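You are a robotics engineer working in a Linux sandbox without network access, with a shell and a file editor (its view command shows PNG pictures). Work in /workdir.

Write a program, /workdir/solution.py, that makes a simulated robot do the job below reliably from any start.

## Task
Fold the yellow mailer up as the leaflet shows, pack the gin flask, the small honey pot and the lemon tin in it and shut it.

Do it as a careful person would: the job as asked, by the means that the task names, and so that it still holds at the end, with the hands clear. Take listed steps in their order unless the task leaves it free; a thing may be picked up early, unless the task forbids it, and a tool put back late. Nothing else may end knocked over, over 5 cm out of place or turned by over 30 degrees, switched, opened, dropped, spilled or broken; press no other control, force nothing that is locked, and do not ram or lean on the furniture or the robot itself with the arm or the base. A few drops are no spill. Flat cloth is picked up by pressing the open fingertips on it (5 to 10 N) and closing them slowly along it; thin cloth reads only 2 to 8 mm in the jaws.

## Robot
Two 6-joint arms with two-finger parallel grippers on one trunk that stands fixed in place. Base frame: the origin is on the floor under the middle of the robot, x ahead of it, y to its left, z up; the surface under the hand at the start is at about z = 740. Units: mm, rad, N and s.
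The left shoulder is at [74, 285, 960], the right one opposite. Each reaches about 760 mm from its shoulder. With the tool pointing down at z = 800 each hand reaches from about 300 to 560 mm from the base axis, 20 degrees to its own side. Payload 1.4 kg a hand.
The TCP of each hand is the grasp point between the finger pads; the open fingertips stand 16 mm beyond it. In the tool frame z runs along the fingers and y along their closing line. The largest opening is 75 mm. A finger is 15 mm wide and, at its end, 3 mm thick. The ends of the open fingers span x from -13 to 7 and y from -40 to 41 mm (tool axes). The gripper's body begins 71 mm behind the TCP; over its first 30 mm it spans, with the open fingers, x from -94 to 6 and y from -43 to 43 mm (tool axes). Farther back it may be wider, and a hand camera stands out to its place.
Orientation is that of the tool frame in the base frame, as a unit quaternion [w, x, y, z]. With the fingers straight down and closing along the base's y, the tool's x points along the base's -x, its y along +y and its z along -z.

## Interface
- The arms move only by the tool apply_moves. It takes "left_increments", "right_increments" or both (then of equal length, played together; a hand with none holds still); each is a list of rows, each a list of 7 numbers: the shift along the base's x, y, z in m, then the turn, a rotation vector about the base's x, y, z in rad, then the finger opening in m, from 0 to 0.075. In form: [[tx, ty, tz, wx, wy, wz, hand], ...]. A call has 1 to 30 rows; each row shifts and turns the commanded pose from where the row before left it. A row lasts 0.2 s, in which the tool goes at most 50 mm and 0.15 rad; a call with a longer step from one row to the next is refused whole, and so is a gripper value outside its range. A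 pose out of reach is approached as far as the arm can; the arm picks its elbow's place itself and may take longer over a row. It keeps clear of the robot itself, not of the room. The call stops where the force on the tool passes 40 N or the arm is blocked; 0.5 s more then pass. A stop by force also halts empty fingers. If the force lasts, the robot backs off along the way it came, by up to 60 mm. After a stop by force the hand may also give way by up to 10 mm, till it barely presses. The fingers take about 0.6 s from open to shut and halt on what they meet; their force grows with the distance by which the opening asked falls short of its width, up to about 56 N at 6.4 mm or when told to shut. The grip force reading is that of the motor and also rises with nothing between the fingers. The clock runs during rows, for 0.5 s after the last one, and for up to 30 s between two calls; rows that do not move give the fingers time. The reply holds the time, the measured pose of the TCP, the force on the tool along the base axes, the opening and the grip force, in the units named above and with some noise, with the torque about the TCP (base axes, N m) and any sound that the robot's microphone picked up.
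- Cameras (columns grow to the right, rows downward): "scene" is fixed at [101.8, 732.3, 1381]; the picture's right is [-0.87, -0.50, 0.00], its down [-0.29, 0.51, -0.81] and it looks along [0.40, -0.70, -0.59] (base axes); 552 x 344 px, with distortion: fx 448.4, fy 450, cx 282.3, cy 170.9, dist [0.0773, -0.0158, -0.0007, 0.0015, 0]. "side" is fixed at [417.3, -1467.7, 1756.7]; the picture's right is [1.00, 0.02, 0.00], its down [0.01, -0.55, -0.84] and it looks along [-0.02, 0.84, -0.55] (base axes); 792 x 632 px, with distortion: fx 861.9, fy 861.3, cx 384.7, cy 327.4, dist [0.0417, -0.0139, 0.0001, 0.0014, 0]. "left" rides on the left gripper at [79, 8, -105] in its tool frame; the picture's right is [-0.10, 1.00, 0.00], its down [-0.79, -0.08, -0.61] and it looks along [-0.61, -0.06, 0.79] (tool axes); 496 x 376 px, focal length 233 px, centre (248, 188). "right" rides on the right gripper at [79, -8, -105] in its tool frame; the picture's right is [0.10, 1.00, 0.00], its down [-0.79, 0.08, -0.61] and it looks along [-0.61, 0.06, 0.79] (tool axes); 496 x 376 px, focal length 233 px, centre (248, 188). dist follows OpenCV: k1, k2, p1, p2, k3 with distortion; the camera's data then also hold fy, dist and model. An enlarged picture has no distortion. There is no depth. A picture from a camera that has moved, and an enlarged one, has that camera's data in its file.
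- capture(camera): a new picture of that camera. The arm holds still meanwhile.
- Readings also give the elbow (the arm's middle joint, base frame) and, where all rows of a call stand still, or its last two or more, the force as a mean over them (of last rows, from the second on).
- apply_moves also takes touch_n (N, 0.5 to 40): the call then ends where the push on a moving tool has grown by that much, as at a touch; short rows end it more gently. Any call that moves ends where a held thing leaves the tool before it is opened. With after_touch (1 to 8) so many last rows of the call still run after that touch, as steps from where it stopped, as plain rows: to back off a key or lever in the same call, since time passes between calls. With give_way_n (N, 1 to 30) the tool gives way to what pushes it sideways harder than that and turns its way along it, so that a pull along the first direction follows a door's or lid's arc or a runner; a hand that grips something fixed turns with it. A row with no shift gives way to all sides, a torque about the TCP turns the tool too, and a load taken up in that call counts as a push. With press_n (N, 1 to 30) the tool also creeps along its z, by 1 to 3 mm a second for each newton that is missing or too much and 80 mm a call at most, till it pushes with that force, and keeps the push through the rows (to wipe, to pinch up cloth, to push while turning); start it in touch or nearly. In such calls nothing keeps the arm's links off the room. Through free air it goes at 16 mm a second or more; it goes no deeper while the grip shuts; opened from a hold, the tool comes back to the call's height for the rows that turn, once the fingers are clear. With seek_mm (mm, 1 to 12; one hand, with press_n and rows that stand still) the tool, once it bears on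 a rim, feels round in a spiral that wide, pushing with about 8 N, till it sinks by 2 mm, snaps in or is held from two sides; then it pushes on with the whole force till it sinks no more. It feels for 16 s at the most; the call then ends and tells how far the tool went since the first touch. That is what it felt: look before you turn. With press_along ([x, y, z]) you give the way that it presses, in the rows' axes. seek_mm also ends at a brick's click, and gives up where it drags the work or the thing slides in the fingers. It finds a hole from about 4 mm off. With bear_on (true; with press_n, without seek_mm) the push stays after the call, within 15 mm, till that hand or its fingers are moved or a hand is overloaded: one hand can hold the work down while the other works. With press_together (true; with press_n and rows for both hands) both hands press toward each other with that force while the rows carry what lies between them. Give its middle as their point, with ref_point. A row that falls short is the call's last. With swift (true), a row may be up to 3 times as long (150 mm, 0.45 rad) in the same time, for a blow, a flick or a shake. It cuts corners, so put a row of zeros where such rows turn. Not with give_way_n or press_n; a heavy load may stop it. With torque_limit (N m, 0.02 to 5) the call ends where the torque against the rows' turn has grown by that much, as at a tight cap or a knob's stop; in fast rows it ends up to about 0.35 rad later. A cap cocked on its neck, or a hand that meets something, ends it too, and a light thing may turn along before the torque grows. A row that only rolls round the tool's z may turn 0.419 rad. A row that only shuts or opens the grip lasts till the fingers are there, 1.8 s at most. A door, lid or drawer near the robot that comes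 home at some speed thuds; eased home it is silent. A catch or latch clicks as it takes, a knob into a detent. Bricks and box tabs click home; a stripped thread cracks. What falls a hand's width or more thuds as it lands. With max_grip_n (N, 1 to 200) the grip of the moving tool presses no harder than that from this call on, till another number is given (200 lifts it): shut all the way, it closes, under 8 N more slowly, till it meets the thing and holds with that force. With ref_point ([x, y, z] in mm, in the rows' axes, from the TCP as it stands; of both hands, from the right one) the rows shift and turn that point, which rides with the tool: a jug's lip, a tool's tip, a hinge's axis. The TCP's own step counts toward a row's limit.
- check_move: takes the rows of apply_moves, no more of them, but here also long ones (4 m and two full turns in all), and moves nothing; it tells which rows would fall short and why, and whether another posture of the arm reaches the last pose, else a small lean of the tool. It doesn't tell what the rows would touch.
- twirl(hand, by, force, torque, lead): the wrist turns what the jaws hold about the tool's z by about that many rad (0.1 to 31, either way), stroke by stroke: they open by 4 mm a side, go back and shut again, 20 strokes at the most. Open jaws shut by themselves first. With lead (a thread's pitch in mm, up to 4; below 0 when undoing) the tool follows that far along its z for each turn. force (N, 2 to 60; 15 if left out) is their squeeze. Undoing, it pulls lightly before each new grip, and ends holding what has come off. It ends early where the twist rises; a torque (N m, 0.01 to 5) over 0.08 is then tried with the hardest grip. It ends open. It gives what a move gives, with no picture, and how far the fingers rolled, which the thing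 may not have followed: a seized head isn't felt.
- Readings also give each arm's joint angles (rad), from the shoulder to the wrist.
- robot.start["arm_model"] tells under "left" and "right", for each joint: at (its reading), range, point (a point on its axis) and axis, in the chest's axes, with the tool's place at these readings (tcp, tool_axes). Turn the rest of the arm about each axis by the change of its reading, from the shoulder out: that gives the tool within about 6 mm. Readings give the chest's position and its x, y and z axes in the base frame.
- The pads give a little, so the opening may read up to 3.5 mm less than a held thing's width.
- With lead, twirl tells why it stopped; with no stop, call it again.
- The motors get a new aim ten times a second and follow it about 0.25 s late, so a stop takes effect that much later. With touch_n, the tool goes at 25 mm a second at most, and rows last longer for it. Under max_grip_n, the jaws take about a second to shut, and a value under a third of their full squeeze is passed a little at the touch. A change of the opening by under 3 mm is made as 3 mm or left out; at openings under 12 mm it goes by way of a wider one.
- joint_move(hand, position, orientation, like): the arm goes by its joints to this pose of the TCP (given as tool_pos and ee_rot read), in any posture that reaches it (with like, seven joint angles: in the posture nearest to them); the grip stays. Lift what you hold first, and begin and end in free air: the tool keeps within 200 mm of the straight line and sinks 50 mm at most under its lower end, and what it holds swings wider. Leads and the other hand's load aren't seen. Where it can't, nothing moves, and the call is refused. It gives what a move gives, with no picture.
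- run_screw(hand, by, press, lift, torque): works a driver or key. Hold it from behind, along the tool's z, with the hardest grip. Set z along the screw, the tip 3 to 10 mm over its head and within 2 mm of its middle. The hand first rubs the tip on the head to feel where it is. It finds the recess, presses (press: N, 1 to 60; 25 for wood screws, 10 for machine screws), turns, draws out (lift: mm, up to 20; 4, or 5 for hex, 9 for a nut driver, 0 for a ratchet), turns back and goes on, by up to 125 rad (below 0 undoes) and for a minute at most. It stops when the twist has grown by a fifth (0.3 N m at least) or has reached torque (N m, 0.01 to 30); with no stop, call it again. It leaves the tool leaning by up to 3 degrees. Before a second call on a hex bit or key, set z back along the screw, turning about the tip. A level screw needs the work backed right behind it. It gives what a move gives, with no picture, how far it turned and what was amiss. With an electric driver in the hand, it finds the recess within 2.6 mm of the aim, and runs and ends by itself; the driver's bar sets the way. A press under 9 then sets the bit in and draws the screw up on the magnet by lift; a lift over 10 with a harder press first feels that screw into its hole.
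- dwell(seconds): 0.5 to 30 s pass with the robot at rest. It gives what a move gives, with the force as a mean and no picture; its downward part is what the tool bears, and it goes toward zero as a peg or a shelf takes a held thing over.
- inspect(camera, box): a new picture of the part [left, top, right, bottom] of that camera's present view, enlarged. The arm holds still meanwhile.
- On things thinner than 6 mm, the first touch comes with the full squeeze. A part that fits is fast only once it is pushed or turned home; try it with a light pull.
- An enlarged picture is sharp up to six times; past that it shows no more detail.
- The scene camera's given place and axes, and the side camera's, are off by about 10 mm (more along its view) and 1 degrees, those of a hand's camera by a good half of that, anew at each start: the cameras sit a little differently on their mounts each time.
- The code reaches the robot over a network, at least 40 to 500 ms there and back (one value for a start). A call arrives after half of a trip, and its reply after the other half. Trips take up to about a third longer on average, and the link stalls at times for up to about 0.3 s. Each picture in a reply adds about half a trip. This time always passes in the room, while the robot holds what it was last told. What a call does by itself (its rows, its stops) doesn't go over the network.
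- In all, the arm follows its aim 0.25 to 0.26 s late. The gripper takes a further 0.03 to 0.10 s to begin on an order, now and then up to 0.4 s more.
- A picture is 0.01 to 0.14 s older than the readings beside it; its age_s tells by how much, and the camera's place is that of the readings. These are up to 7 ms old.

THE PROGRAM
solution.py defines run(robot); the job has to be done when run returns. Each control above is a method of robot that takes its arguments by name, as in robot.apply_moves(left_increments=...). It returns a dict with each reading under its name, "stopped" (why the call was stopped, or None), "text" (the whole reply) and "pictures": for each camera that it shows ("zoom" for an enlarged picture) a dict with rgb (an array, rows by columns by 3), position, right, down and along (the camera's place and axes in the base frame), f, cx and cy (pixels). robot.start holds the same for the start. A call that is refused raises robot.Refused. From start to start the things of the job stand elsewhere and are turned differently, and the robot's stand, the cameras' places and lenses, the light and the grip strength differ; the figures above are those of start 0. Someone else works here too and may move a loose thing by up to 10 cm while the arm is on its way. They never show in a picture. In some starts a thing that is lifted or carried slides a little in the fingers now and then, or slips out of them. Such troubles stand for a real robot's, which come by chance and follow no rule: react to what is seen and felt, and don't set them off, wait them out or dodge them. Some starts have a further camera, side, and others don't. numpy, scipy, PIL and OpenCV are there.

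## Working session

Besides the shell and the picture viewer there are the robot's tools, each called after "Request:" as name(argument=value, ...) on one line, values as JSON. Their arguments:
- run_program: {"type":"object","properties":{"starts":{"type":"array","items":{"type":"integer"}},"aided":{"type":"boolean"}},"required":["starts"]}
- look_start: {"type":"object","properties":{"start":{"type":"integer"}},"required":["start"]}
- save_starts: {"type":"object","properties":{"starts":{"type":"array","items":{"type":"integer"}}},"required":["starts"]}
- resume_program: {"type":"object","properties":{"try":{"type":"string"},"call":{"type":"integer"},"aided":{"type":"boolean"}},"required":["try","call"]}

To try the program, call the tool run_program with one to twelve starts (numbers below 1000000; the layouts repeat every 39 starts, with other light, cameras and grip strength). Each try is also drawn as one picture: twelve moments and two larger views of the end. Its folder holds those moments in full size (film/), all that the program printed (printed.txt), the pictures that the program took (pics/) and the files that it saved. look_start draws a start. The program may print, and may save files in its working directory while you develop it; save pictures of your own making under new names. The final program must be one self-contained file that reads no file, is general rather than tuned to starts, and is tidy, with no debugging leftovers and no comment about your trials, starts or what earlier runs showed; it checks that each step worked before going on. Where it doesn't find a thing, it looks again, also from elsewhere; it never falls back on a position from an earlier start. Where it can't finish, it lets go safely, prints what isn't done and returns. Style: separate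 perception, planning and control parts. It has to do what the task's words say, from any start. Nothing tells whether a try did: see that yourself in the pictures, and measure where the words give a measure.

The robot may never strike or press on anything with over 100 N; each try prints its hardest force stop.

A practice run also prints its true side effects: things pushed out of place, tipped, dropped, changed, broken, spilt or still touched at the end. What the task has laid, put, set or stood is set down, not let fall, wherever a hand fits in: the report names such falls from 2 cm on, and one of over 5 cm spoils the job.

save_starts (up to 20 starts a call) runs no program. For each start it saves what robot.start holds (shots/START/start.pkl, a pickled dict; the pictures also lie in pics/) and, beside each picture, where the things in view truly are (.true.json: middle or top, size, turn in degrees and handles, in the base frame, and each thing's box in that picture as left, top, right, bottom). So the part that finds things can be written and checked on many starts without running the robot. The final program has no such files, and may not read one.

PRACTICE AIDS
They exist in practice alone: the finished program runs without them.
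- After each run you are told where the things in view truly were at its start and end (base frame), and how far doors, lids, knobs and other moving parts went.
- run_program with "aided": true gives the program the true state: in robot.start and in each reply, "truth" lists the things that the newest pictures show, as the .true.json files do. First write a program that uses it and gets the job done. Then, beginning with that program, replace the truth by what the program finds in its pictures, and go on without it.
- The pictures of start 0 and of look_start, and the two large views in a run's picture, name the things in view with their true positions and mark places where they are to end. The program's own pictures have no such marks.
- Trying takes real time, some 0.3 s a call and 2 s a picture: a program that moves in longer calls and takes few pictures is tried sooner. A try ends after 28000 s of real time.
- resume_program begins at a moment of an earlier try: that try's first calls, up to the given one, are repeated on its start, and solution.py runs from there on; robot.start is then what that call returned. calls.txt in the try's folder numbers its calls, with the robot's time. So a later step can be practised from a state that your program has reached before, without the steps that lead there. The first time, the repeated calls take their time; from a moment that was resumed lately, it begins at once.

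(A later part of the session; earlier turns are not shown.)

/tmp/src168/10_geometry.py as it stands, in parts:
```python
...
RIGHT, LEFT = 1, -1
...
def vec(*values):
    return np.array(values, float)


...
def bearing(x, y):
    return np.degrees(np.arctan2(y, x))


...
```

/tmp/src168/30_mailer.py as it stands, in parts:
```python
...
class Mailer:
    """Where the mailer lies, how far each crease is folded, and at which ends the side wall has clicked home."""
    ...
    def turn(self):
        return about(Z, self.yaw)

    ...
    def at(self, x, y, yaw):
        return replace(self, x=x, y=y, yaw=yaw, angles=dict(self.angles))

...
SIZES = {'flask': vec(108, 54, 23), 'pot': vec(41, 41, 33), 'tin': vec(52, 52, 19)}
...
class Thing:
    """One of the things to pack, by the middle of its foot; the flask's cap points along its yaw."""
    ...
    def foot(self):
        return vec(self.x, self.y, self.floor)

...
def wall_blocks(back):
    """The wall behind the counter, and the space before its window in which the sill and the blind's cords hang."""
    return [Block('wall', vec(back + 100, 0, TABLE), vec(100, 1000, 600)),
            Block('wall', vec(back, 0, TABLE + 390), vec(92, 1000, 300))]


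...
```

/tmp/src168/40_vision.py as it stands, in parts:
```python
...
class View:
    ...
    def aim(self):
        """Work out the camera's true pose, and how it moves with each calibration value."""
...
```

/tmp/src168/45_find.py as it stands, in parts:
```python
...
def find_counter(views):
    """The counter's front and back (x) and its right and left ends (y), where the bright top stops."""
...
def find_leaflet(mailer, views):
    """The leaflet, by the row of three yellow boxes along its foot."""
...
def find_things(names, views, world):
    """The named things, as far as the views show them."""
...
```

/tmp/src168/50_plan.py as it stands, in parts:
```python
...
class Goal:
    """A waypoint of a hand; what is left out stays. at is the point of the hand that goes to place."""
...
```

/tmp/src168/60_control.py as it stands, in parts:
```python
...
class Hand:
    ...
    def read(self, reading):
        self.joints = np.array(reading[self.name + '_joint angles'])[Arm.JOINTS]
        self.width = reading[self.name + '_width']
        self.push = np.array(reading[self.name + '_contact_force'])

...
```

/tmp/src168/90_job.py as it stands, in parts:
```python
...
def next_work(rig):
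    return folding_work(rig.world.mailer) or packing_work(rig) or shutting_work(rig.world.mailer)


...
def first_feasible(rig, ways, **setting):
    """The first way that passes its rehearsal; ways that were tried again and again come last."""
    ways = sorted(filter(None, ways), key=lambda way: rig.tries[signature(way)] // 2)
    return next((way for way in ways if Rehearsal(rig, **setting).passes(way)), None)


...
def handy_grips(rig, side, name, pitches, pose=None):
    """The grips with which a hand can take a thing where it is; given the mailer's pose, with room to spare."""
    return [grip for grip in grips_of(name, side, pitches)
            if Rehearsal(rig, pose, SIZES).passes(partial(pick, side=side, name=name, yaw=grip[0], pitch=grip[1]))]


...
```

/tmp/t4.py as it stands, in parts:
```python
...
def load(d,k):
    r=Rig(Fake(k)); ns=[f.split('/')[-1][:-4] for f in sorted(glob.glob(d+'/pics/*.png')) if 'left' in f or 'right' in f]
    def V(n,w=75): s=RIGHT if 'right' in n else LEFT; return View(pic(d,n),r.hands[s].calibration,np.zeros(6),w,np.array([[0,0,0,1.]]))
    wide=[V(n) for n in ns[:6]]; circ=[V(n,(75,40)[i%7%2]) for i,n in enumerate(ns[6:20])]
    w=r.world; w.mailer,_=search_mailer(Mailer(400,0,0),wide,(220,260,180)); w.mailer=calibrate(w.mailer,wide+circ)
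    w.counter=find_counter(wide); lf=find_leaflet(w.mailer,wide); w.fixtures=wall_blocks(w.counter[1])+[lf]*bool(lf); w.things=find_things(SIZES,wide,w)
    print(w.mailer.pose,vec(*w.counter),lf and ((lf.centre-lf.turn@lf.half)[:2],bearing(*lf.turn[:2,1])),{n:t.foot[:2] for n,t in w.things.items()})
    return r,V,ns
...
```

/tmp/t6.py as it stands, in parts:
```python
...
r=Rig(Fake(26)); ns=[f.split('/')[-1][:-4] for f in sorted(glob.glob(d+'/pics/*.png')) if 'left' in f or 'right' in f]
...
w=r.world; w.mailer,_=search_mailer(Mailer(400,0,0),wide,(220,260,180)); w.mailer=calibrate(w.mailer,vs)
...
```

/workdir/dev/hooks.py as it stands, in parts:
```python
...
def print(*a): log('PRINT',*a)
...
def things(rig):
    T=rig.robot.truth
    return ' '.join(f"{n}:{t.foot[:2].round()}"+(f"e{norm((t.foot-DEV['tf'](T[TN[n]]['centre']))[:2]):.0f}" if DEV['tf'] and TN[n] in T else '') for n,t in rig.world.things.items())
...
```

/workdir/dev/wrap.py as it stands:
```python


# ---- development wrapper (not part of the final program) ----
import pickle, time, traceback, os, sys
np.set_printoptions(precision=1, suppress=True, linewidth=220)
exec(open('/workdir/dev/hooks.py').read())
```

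View /workdir/v/w260.png

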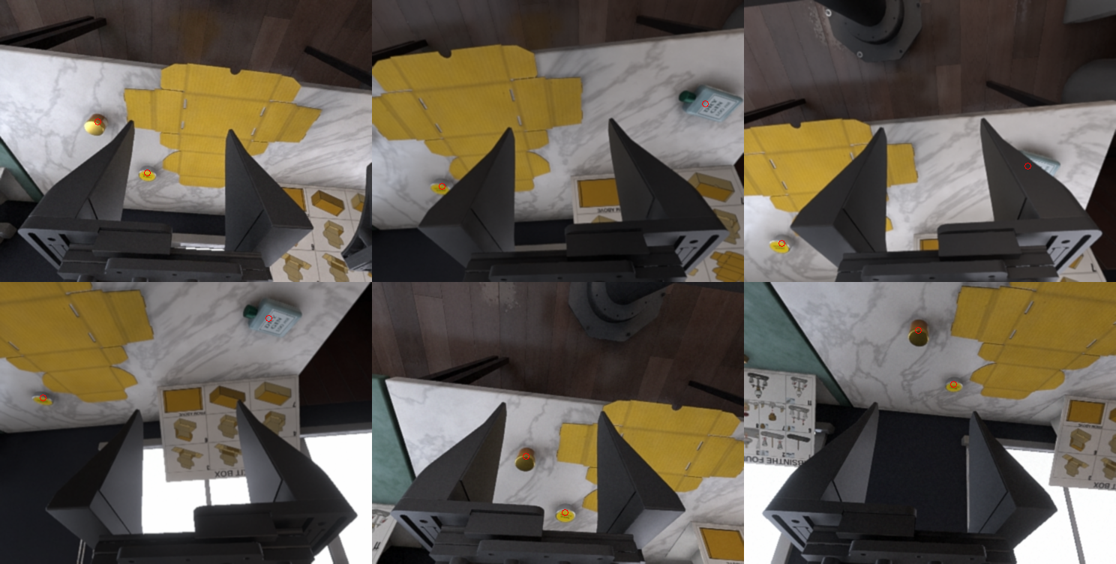

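```bash
cd /workdir && sed -n '/^def best_pose/,/^def /p' src/*.py | head -32; python3 - <<'E'
s=open('/tmp/t6.py').read().split("out=Image")[0]
s+='''
rng=np.random.default_rng(0); base={k:h.calibration.value.copy() for k,h in r.hands.items()}; M=w.mailer
for i in range(14):
    for v in wide: v.nudge=np.r_[rng.normal(0,1.5,3),rng.normal(0,.004,3)]; v.aim()
    c=find_counter(wide); lf=find_leaflet(M,wide); w.counter=c; w.fixtures=wall_blocks(c[1])+[lf]*bool(lf)
    print(vec(*c),lf and ((lf.centre-lf.turn@lf.half)[:2],round(bearing(*lf.turn[:2,1]))),{n:t.foot[:2] for n,t in find_things(SIZES,wide,w).items()}.get('tin'))
'''
open('/tmp/t7.py','w').write(s)
E
OMP_NUM_THREADS=2 python3 /tmp/t7.py
```

```text
def best_pose(points, weights, views, middle, span):
    """The pose within middle +- span at which the points match the views best, and its score."""
    random = np.random.default_rng(0)
    count = int(np.clip(np.prod(span / (9, 9, 5)), 150, 5000))
    poses = middle + span * random.uniform(-1, 1, (count, 3))
    spacing = 2 * span / count ** (1 / 3)
    for blur, kept in ((7, 30), (5, 20), (3, 10), (2, 6), (1, 3), (1, 1)):
        score = scores(points, weights, poses, views, blur)
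        order = np.argsort(-score)[:kept]
        best, spacing = poses[order], spacing * 0.55
        poses = np.vstack([best, (best + spacing * random.normal(size=(max(count // 5, 90) // kept, kept, 3))).reshape(-1, 3)])
    return best[0], score[order[0]]


def search_mailer(mailer, views, span):
[440.6 -12.7 -89.6] [ 344.  889. -552.  597.] (array([649.6, 173.9]), np.float64(87.86266666785876)) {'flask': array([461.5, 434.3]), 'pot': array([ 480.6, -292.2]), 'tin': array([ 652.3, -183.4])}
[ 344.  889. -555.  597.] (array([653.4, 178.8]), 89) [ 655.2 -181.8]
[ 344.  889. -561.  600.] (array([651. , 176.6]), 88) [ 655.3 -182.1]
[ 341.  886. -558.  603.] (array([651.9, 174. ]), 89) [ 658.2 -185.3]
[ 341.  886. -549.  594.] (array([650.4, 177.6]), 89) [ 653.1 -183.1]
[ 344.  889. -552.  594.] (array([655.1, 175.2]), 89) [ 655.2 -186.9]
[ 344.  889. -555.  600.] (array([653.7, 180.1]), 89) [ 657.  -184.3]
[ 341.  886. -555.  591.] (array([646.8, 175.3]), 86) [ 653.5 -184.2]
[ 341.  886. -552.  597.] (array([654.1, 175.5]), 87) [ 657.1 -186.3]
[ 344.  889. -558.  594.] (array([653.6, 174.4]), 89) [ 653.6 -183.3]
[ 344.  889. -549.  594.] (array([653.1, 175.5]), 89) [ 654.9 -185.1]
[ 341.  886. -555.  594.] (array([648.7, 174.2]), 87) [ 655.8 -184.6]
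[ 338.  883. -555.  597.] (array([647.1, 175. ]), 87) [ 652.6 -183.1]
[ 344.  889. -555.  597.] (array([653.5, 178. ]), 88) [ 655.8 -181.7]
[ 344.  889. -561.  600.] (array([660.6, 176. ]), 90) [ 658.8 -184.8]
```

```bash
cd /workdir && python3 - <<'E'
s=open('/tmp/t6.py').read().split("out=Image")[0]
s+='''
x=pickle.load(open('/workdir/runs/170_start260/s474.pkl','rb'))
for s,(a,g,c) in x['hands'].items(): h=r.hands[s]; vars(h).update(a); h.goal=Goal(**g)
w.mailer=Mailer(*x['mailer']).at(393,-3,-120); w.packed=dict(x['done']); w.things={'tin':w.things['tin']}
for dx in (0,-3,-6,-10,-14,-20):
    w.things['tin']=Thing('tin',652+dx,-183)
    t=time.time(); g=handy_grips(r,RIGHT,'tin',(26,),w.mailer.pose); g2=handy_grips(r,RIGHT,'tin',(26,)); g3=handy_grips(r,RIGHT,'tin',(10,0,25,40,50))
    wk=next_work(r); print(dx,len(g),len(g2),[(int(a),b) for a,b in g3],wk.name,bool(first_feasible(r,wk.ways,things=wk.things)),'%.1f'%(time.time()-t))
print(r.hands[RIGHT].bias*1000,r.hands[RIGHT].lag*1000)
'''
open('/tmp/t8.py','w').write(s)
E
OMP_NUM_THREADS=2 python3 /tmp/t8.py; ls runs/169_start260/pics/*.png | xargs -n1 basename | sed 's/.png//;s/eft//;s/ight//' | awk -F_ '$1>400 && $1<560' | tr '\n' ' '; grep -v "capture\|apply_moves$" runs/169_start260/calls.txt | head; sed -n '/^class Router/,/def line/p' src/50_plan.py
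```

```text
[440.6 -12.7 -89.6] [ 344.  889. -552.  597.] (array([649.6, 173.9]), np.float64(87.86266666785876)) {'flask': array([461.5, 434.3]), 'pot': array([ 480.6, -292.2]), 'tin': array([ 652.3, -183.4])}
0 0 0 [(15, 40), (45, 40), (-15, 40), (15, 50), (45, 50), (-15, 50), (-45, 50)] fetch the tin True 0.4
-3 0 0 [(15, 40), (45, 40), (-15, 40), (15, 50), (45, 50), (-15, 50), (-45, 50)] fetch the tin True 0.5
-6 1 1 [(15, 40), (45, 40), (-15, 40), (15, 50), (45, 50), (-15, 50), (-45, 50)] pack the tin True 0.3
-10 1 1 [(15, 25), (15, 40), (45, 40), (-15, 40), (-45, 40), (15, 50), (45, 50), (-15, 50), (-45, 50)] pack the tin True 0.4
-14 2 2 [(15, 25), (15, 40), (45, 40), (-15, 40), (-45, 40), (15, 50), (45, 50), (-15, 50), (-45, 50)] pack the tin True 0.4
-20 3 3 [(15, 25), (-15, 25), (15, 40), (45, 40), (-15, 40), (-45, 40), (15, 50), (45, 50), (-15, 50), (75, 50), (-45, 50)] pack the tin True 0.4
[ -0.3  -2.  -11.7  14.5   0.2   0.1] [5.1 8.9 9.4 7.3 6.5 6.1]
401_r 402_l 406_r 413_r 418_r 419_l 424_l 433_l 448_r 449_l 452_l 461_r 462_l 467_r 472_r 479_r 480_l 483_r 492_r 504_r 505_l 515_r 516_l 518_l 520_l 522_r 524_r 532_r 533_l 535_l 537_l 539_r 541_r 548_r 549_l 552_l 554_l 556_r 558_r class Router:
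    """Finds a way for one arm, straight in its joints or over a few stops, that touches nothing."""
    MARGIN = 14
    LEVERS = vec(420, 450, 350, 230, 190, 90)
    LOW, HIGH = Arm.LOW + vec(0.05, 0.05, 0.45, 0.05, 0.25, 0.05), Arm.HIGH - vec(0.05, 0.05, 0.05, 0.05, 0.25, 0.05)

    def __init__(self, arm, offsets, width, blocks, other, load=None):
        self.arm, self.offsets, self.width, self.blocks, self.other, self.load = arm, offsets, width, blocks, other, load
        self.ends = self.tight = None

    def gaps(self, q):
        centres = self.arm.spheres(q, self.width)
        gap = np.minimum(clearance(centres, RADII, self.blocks), (centres[..., 2] - RADII).min(-1) - TABLE)
        if self.load:
            carried = self.load.spheres(*self.arm.pose(q))
            gap = np.minimum(gap, clearance(carried[..., :3], carried[..., 3], self.blocks))
            gap = np.minimum(gap, (carried[..., 2] - carried[..., 3]).min(-1) - TABLE)
        return np.minimum(gap, np.minimum(body_gap(self.arm, q - self.offsets), arm_gap(centres, self.other) - 8) + 6)

    def line(self, a, b):
```

```bash
cd /workdir; ls src; wc -l src/*.py; cat build.sh; grep -n "def packing_work\|def plan_work\|def plan_parking\|def handy_grips\|def press_lid\|def tuck_in\|def pack_round\|makeshifts" src/*.py
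```

```text
10_geometry.py
20_arm.py
30_mailer.py
40_vision.py
42_track.py
45_find.py
50_plan.py
60_control.py
70_survey.py
72_things.py
74_flat.py
76_walls.py
78_pack.py
80_lid.py
90_job.py
   116 src/10_geometry.py
   112 src/20_arm.py
   178 src/30_mailer.py
   381 src/40_vision.py
    68 src/42_track.py
   164 src/45_find.py
   399 src/50_plan.py
   470 src/60_control.py
   105 src/70_survey.py
    53 src/72_things.py
    98 src/74_flat.py
   247 src/76_walls.py
    76 src/78_pack.py
   189 src/80_lid.py
   255 src/90_job.py
  2911 total
#!/bin/bash
cd /workdir; cat src/*.py > solution.py
[ "$1" = final ] || cat dev/wrap.py >> solution.py
python3 -c "import ast;ast.parse(open('solution.py').read())"
src/78_pack.py:65:def pack_round(rig, side, name, grip):
src/80_lid.py:152:def tuck_in(worker, slant):
src/80_lid.py:184:def press_lid(rig, side):
src/90_job.py:16:    makeshifts: object = ()
src/90_job.py:40:        return Work('crease the first ear', ears, square, makeshifts=first_ear_ways())
src/90_job.py:52:def packing_work(rig):
src/90_job.py:147:def plan_work(rig, work):
src/90_job.py:157:    skill = next(filter(None, moves), None) or here or first_feasible(rig, work.makeshifts)
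src/90_job.py:165:def handy_grips(rig, side, name, pitches, pose=None):
src/90_job.py:171:def plan_parking(rig, name, swept):
```

```bash
cd /workdir; cat src/90_job.py; cat src/78_pack.py; cat src/72_things.py
```

```text
# ======================================================================================
# The job
# ======================================================================================

MOST_STEPS, MOST_SETBACKS, MOST_REPEATS = 70, 10, 14


@dataclass
class Work:
    """A step of the job: the ways to do it, the mailer's best pose for it, and how near to that is near enough."""
    name: str
    ways: list
    pose: tuple
    slack: float = 30.
    makeshifts: object = ()
    things: tuple = ()


def first_ear_ways():
    """Every way to crease an ear, for a blank that lies askew."""
    braces = list(itertools.product((5, 75), (90, 45, 0, 135, -45, 180, -90, -135), (35, 15)))
    for (y, *brace), pitch, flip, wall, side, end in itertools.product(braces, (0, 15, 30), (1, -1), (-1, 1), NAMES, ENDS):
        yield partial(crease_ear, side=side, end=end, flip=flip, wall=wall, pitch=pitch, brace=(*brace, y * wall))


def folding_work(mailer):
    """The next step toward an open tray with both sides locked, or None."""
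    angles, locked, square = mailer.angles, mailer.locked, (410, 0, -90)
    if mailer.caught() and not locked:
        return Work('free the side wall', [partial(free_side, side=mailer.caught()[0])], square, 300)
    if locked:
        return Work('lock the second side', [partial(lock_second_side, side=-locked[0])], square) if len(locked) == 1 else None
    ears = [partial(crease_ear, side=end, end=end, flip=1, wall=wall, pitch=pitch)
            for pitch in (0, 15) for end in ENDS for wall in (-1, 1)
            if angles[f'{WALLS[wall]} ear{ENDS[end]}'] < 72 and abs(angles[WALLS[wall]]) < 12]
    flaps = [partial(crease_flap, side=end, pitch=pitch) for pitch in (0, 15) for end in ENDS
             if sum(angles[name + ENDS[end]] for name in ('outer', 'top', 'inner')) < 10]
    if len(ears) == 8:
        return Work('crease the first ear', ears, square, makeshifts=first_ear_ways())
    if ears or flaps:
        return Work('crease the ears and flaps', ears + flaps, square, 60)
    if angles['front'] < 33:
        return Work('crease the front wall', [partial(crease_front_wall, side=side, strokes=strokes)
                                              for strokes in FRONT_STROKES for side in (LEFT, RIGHT)], square)
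    begun = [end for end, mark in ENDS.items() if angles['outer' + mark] > 25]
    choices = itertools.product(FRONT_GRIPS, BACK_STROKES[-1:] if begun else BACK_STROKES, begun or NAMES)
    return Work('lock the first side', [partial(lock_first_side, side=side, strokes=strokes, grip=grip)
                                        for grip, strokes, side in choices], square)


def packing_work(rig):
    """The next step toward having all things in the tray, or None."""
    world = rig.world
    if 'flask' in world.packed and world.packed['flask'][1] < 15:
        return Work('make room before the flask', [partial(make_room, side=side, pitch=pitch)
                                                   for pitch in (10, 20, 0) for side in NAMES], (395, 0, -45), 300)
    for name in world.unpacked():
        rig.require(name in world.things, f'the {name} was not found')
        side, flask = RIGHT if world.things[name].y < 0 else LEFT, name == 'flask'
        grips = handy_grips(rig, side, name, PACKING_PITCHES[name], world.mailer.pose)
        fetch = not grips and plan_parking(rig, name, Rehearsal(rig).swept())
        if fetch:
            return Work(f'fetch the {name}', [fetch], world.mailer.pose, things=SIZES)
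        grips = grips or handy_grips(rig, side, name, PACKING_PITCHES[name]) or grips_of(name, side, PACKING_PITCHES[name])
        ways = [partial(pack_flask, side=side, grip=grip) if flask else partial(pack_round, side=side, name=name, grip=grip)
                for grip in grips]
        return Work(f'pack the {name}', ways, (395, 0, -90 - side * (45 if flask else 30)), 150, things=[name])
    return None


def shutting_work(mailer):
    """The next step toward a shut lid, or None."""
    angles, square = mailer.angles, (402, 0, -90)
    wings = {end: angles['wing' + mark] for end, mark in ENDS.items()}
    if angles['lid'] >= SHUT:
        return None
    if angles['lid'] > 62:
        return Work('press the lid home', [partial(press_lid, side=side) for side in NAMES], square, 300)
    grips = [dict(side=side, slant=slant, tilt=tilt) for tilt in (14, 7) for slant in (35, 42) for side in NAMES]
    if angles['lid'] > 25:
        return Work('shut the lid again', [partial(shut_lid_again, **grip) for grip in grips], square, 120)
    if min(wings.values()) < 25:
        return Work('crease the wings', [partial(twist_wings)], square)
    if angles['tuck'] < 22:
        return Work('crease the tuck flap', [partial(twist_tuck, side=side) for side in NAMES], square)
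    if min(wings.values()) < 72:
        return Work('fold a wing in', [partial(fold_wing, side=end) for end in ENDS if wings[end] < 72], square)
    return Work('shut the lid', [partial(shut_lid, **grip) for grip in grips], square)


def next_work(rig):
    return folding_work(rig.world.mailer) or packing_work(rig) or shutting_work(rig.world.mailer)


def handles(mailer):
    """The ways to take hold of the mailer and slide it, the plainest first."""
    sides = [(side, end) for end in ENDS for side in (end, -end)]
    sides.sort(key=lambda pair: -pair[0] * pair[1] * sin(-mailer.yaw))
    if mailer.locked:
        slide = slide_by_front if mailer.angles['lid'] > 14 else slide_by_side
        return [partial(slide, side=side, end=end, pitch=pitch)
                for pitch in (46, 35, 20) for side, end in sides if end in mailer.locked]
    ears = [(side, end, wall) for wall in sorted(WALLS, key=lambda wall: mailer.angles[WALLS[wall]] > 12)
            for side, end in sides if mailer.angles[f'{WALLS[wall]} ear{ENDS[end]}'] > 72]
    return [partial(slide_by_ear, side=side, end=end, flip=flip, wall=wall * flip, pitch=pitch)
            for flip in (1, -1) for pitch in (10, 30, -10) for side, end, wall in ears]


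def signature(way):
    return way.func, *(value for value in way.keywords.values() if isinstance(value, (int, str)))


def first_feasible(rig, ways, **setting):
    """The first way that passes its rehearsal; ways that were tried again and again come last."""
    ways = sorted(filter(None, ways), key=lambda way: rig.tries[signature(way)] // 2)
    return next((way for way in ways if Rehearsal(rig, **setting).passes(way)), None)


def hopeless(rig, pose):
    """Whether the work in hand has again and again proved out of reach with the mailer about there."""
    return sum(pose_gap(pose, failed) < 25 for failed in rig.dead_ends) > 2


def plan_slide(rig, target):
    """A slide that takes the mailer to the target, or at least a good part of the way."""
    paths = list(itertools.islice(slides(rig.world, target), 4))
    cuts = [poses[:int(np.ceil(share * len(poses)))] for share in (1, 0.7, 0.45, 0.25) for poses in paths]
    return first_feasible(rig, (partial(handle, poses=poses) for poses in cuts for handle in handles(rig.world.mailer)
                                if pose_gap(rig.world.mailer.pose, poses[-1]) > 6))


def plan_move(rig, work, gain=-np.inf, count=60, caution=2, spacing=1.):
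    """A slide to one of the best poses at which the work can be done, if that is better by the gain."""
    world, wanted, cut_off = rig.world, vec(*work.pose), 0
    for target in itertools.islice(poses_near(world, wanted, spacing), count * bool(handles(world.mailer))):
        if cut_off > 2 or pose_gap(world.mailer.pose, wanted) < pose_gap(target, wanted) + gain:
            break
        if not hopeless(rig, target) and first_feasible(rig, work.ways, pose=target, things=work.things, caution=caution):
            slide = plan_slide(rig, target)
            if slide:
                return slide
            cut_off += 1
    return None


def plan_work(rig, work):
    """The work itself if it can be done where the mailer lies, or else a slide to where it can.

    If there is neither, the things that it concerns are to be looked for afresh.
    """
    here = first_feasible(rig, work.ways, things=work.things)
    if here and not hopeless(rig, rig.world.mailer.pose):
        return plan_move(rig, work, work.slack) or here
    searches = (120, 2, 1), (200, 1, 0.5), (600, 0, 0.5)
    moves = (plan_move(rig, work, -np.inf, *search) for search in searches)
    skill = next(filter(None, moves), None) or here or first_feasible(rig, work.makeshifts)
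    if skill:
        return skill
    for name in work.things:
        rig.world.things.pop(name, None)
    raise Infeasible(f'no way was found to {work.name}')


def handy_grips(rig, side, name, pitches, pose=None):
    """The grips with which a hand can take a thing where it is; given the mailer's pose, with room to spare."""
    return [grip for grip in grips_of(name, side, pitches)
            if Rehearsal(rig, pose, SIZES).passes(partial(pick, side=side, name=name, yaw=grip[0], pitch=grip[1]))]


def plan_parking(rig, name, swept):
    """A way to set a thing down clear of the swept spheres, where it is easy to take again."""
    world, thing = rig.world, rig.world.things[name]
    for side in sorted(NAMES, key=lambda side: side * thing.y):
        grips = handy_grips(rig, side, name, (10, 0, 25, 40, 50, -10, -20, -35))
        for spot in itertools.islice(parking_places(world, thing, swept, vec(410, 0)), 40 * bool(grips)):
            for grip, heading in itertools.product(grips[:3], side * vec(15, 50, -20)):
                flask = name == 'flask'
                target = Thing(name, *spot[:2], heading - grip[0] * flask)
                way = partial(park, side=side, name=name, grip=grip, target=target, yaw=grip[0] if flask else heading)
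                handy = grasp_of(target, way.keywords['yaw'], 5).after(rig.hands[side].goal)
                if ARMS[side].solve(handy.place, handy.turn)[1] > 0.15 and Rehearsal(rig, things=SIZES).passes(way):
                    return way
    return None


def plan(rig, work):
    """The next skill to run: first of all, whatever stands in the way of the work is set aside."""
    skill = plan_work(rig, work)
    subjects = work.things if skill in work.ways else ()
    rehearsal = Rehearsal(rig, things=subjects)
    rehearsal.passes(skill)
    swept = rehearsal.swept()
    blocking = [name for name, thing in rig.world.things.items() if name not in subjects and room_for(thing, swept) < 8]
    return next(filter(None, (plan_parking(rig, name, swept) for name in blocking)), skill)


def let_go(rig):
    """Put back what is held; open both hands where they are, without pushing, and draw them back."""
    for side, hand in rig.hands.items():
        with contextlib.suppress(Setback):
            hand.rebase(hand.goal.width)
            rig.move({side: Goal()})
            if hand.load and hand.holds():
                put_back(rig, side)
            elif hand.load:
                rig.world.slipped[hand.load.thing.name] = rig.world.mailer.local(hand.tip(hand.load.foot))[:2]
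    for side, hand in rig.hands.items():
        with contextlib.suppress(Setback):
            hand.load = None
            rig.move({side: Goal(width=min(OPEN, hand.width + 14))}, hold=3, max_grip_n=200)
            if hand.goal.place[2] < TABLE + 240:
                rig.move({side: hand.goal.back(50)}, step=12)


def left_undone(world):
    """In words, what is still to do."""
    mailer = world.mailer
    parts = ['folding the mailer up'] * (not mailer or len(mailer.locked) < 2)
    parts += [f'packing the {name}' for name in world.unpacked()]
    return parts + ['shutting the lid'] * bool(parts or shutting_work(mailer))


def run(robot):
    rig, setbacks, surveyed, repeats = Rig(robot), 0, False, collections.Counter()
    for _ in range(MOST_STEPS):
        doing, skill = 'look round', None
        try:
            (take_stock if surveyed else survey)(rig)
            surveyed, work = True, next_work(rig)
            if work is None or setbacks >= MOST_SETBACKS:
                break
            doing = work.name
            repeats[doing] += 1
            if repeats[doing] > MOST_REPEATS:
                break
            skill = plan(rig, work)
            rig.tries[signature(skill)] += skill in work.ways
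            skill(rig)
            rig.caution = 0
            if skill in work.ways:
                rig.dead_ends.clear()
        except Setback as setback:
            print(f'Setback while trying to {doing}: {setback}.')
            setbacks += 1
            rig.caution += isinstance(setback, Infeasible)
            if skill and skill not in work.ways:
                rig.tries[signature(skill)] += 1
            elif skill and isinstance(setback, Infeasible):
                rig.dead_ends.append(rig.world.mailer.pose)
            let_go(rig)
            if setbacks > MOST_SETBACKS:
                break
    undone = left_undone(rig.world)
    print('Not done: ' + ', '.join(undone) + '.' if undone else 'The mailer is folded, packed and shut.')


# ======================================================================================
# Skills: packing
# ======================================================================================

PACKING_PITCHES = {'flask': (10, 0, 20), 'pot': (21,), 'tin': (26,)}


def stow(stance, turn, way):
    """Lower the held thing into the mailer, its foot along these points, and let go of it."""
    hand, name = stance.hand, stance.hand.load.thing.name
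    goals = [Goal(point, turn, 0, at=hand.load.foot) for point in way]
    stance.approach(lambda: goals[0])
    stance.keep_clear(goals, ('lid', 'tuck', 'wing'), fingers=False)
    stance.keep_clear(goals, ('inner', 'top'))
    for goal in goals[1:]:
        stance.move(goal, step=8)
        if stance.lag()[2] < -13:
            stance.move(goals[0], step=10)
            raise Setback(f'the {name} does not get down to the floor of the mailer')
    stance.rig.require(hand.holds(), f'the {name} slipped out of the fingers')
    width, hand.load = hand.load.thing.size[1] + 10, None
    stance.rig.world.packed[name] = vec(way[-1][0] * stance.end, way[-1][1])
    stance.move(Goal(goals[-1].place - stance.lag() * (0.7, 0.7, 0), at=goals[-1].at))
    stance.move(Goal(width=width), hold=3)
    stance.move(stance.now.moved((-0.1 * way[-1][0], -5, 72)), step=15)


def pack_flask(rig, side, grip):
    """Lay the flask along the middle of the floor, with room beside its cap."""
    rest(rig, -side)
    pick(rig, side, 'flask', *grip)
    x = 10.5 if grip[0] == 0 else -15 - 0.3 * grip[1]
    stow(Stance(rig, side), facing(90, grip[1], -4), [(x, -7, 72), (x, -3, 30), (x, -2, 12), (x, -2, 1)])


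def make_room(rig, side, pitch):
    """Put the fingers between the flask and the front wall and spread them, which slides the flask to the back."""
    stance, x = Stance(rig, side), rig.world.packed['flask'][0]
    entry = Goal((1.35 * x * side, -27, 75), facing(90, pitch, 10), 0)
    stance.approach(lambda: entry)
    stance.keep_clear([entry, entry.moved((0, 5, -63), width=30)], ('lid', 'tuck', 'wing', 'inner', 'top'))
    stance.move(entry.moved((0, -9, -43)), entry.moved((0, -9, -63)), step=8)
    blocked = stance.lag()[2] < -7
    if not blocked:
        stance.move(*[entry.moved((0, -9 + 13.5 * share, -63), width=30 * share) for share in np.linspace(0.2, 1, 5)], hold=2)
        rig.world.packed['flask'] = vec(x, 25)
    stance.move(entry.moved((0, -3, -60), width=0), entry, step=12)
    rig.require(not blocked, 'there is no gap before the flask')


def draw_back(stance, x):
    """Bear on the tin with shut fingers and draw it deeper into the nook, where no finger fits beside it."""
    def aim(y, z, **rest):
        return Goal((x, y, z), width=0, at=5 * X, **rest)

    stance.move(aim(-27, 50), aim(-27, 30), step=10, hold=2, free=True)
    for _ in range(2):
        stance.move(aim(-27, 20), Goal(force=-2 * Z), aim(-18, 20, force=(0, 1, -2)), step=3, hold=1)
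        stance.move(aim(-18, 33, force=Y), aim(-27, 33, force=NO_FORCE), step=5)
    stance.move(aim(-27, 80), step=15)


def pack_round(rig, side, name, grip):
    """Stand the pot close before the flask's body, or lay the tin in the nook by its cap: the tuck flap needs room at the front."""
    stance, body = Stance(rig, side), np.sign(rig.world.packed['flask'][0]) * side
    rest(rig, -side)
    pick(rig, side, name, *grip)
    if name == 'pot':
        roll, way = 0, [(35, -24, 72), (35, -27, 36), (35, -27, 14), (35, -24, 4), (35, -18, 0.5)]
    else:
        roll, way = 9 * body, [(-42, -22, 72), (-43, -21, 38), (-44, -21, 16), (-45, -19, 7), (-47, -16, 4)]
    stow(stance, leaning(grip[1], roll), [(x * body, y, z) for x, y, z in way])
    if name == 'tin':
        draw_back(stance, -46 * body)

# ======================================================================================
# Skills: handling the things
# ======================================================================================

GRIP_FORCE = {'flask': 35, 'pot': 22, 'tin': 22}


def pick(rig, side, name, yaw, pitch):
    """Take a thing from the counter and lift it a little."""
    world, hand = rig.world, rig.hands[side]
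    for _ in range(3):
        rig.travel(side, grasp_of(world.things[name], yaw, pitch).back(65).moved(2.5 * max(0, pitch - 22) * Z))
        if rig.spot(side, name) < 12:
            break
    thing = world.things[name]
    grasp = grasp_of(thing, yaw, pitch)
    if pitch > 22:
        rig.travel(side, grasp.back(65))
    rig.move({side: grasp.back(32)}, free=True)
    rig.settle(side)
    rig.keep_clear(side, [grasp.back(distance) for distance in (24, 12, 0)], world.solids(but=name))
    rig.move({side: grasp}, step=12)
    rig.move({side: Goal(width=0)}, hold=5, max_grip_n=GRIP_FORCE[name])
    rig.require(abs(hand.width + 1 - thing.size[1]) < 4.5, f'the fingers missed the {name}')
    hand.load = Load(world.things.pop(name), *rig.pose(side))
    rig.move({side: hand.goal.moved(20 * Z)}, step=10)


def set_down(rig, side, foot, turn):
    """Carry the held thing low over the counter and set it down with its foot at this place."""
    hand = rig.hands[side]
    load, goal = hand.load, Goal(foot, turn, 0, at=hand.load.foot)
    rig.travel(side, goal.moved(20 * Z))
    rig.settle(side, 3)
    rig.move({side: goal.moved(-Z)}, step=5, hold=1)
    hand.load = None
    rig.move({side: Goal(width=min(OPEN, load.thing.size[1] + 20))}, hold=3)
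    rig.move({side: hand.goal.back(55)})


def park(rig, side, name, grip, target, yaw):
    """Move a thing to another place on the counter."""
    pick(rig, side, name, *grip)
    set_down(rig, side, target.foot, grasp_of(target, yaw, grip[1]).turn)
    rig.world.things[name] = target


def put_back(rig, side):
    """Return the held thing to where it was taken from."""
    load = rig.hands[side].load
    set_down(rig, side, load.thing.foot, load.turn)
    rig.world.things[load.thing.name] = load.thing
```

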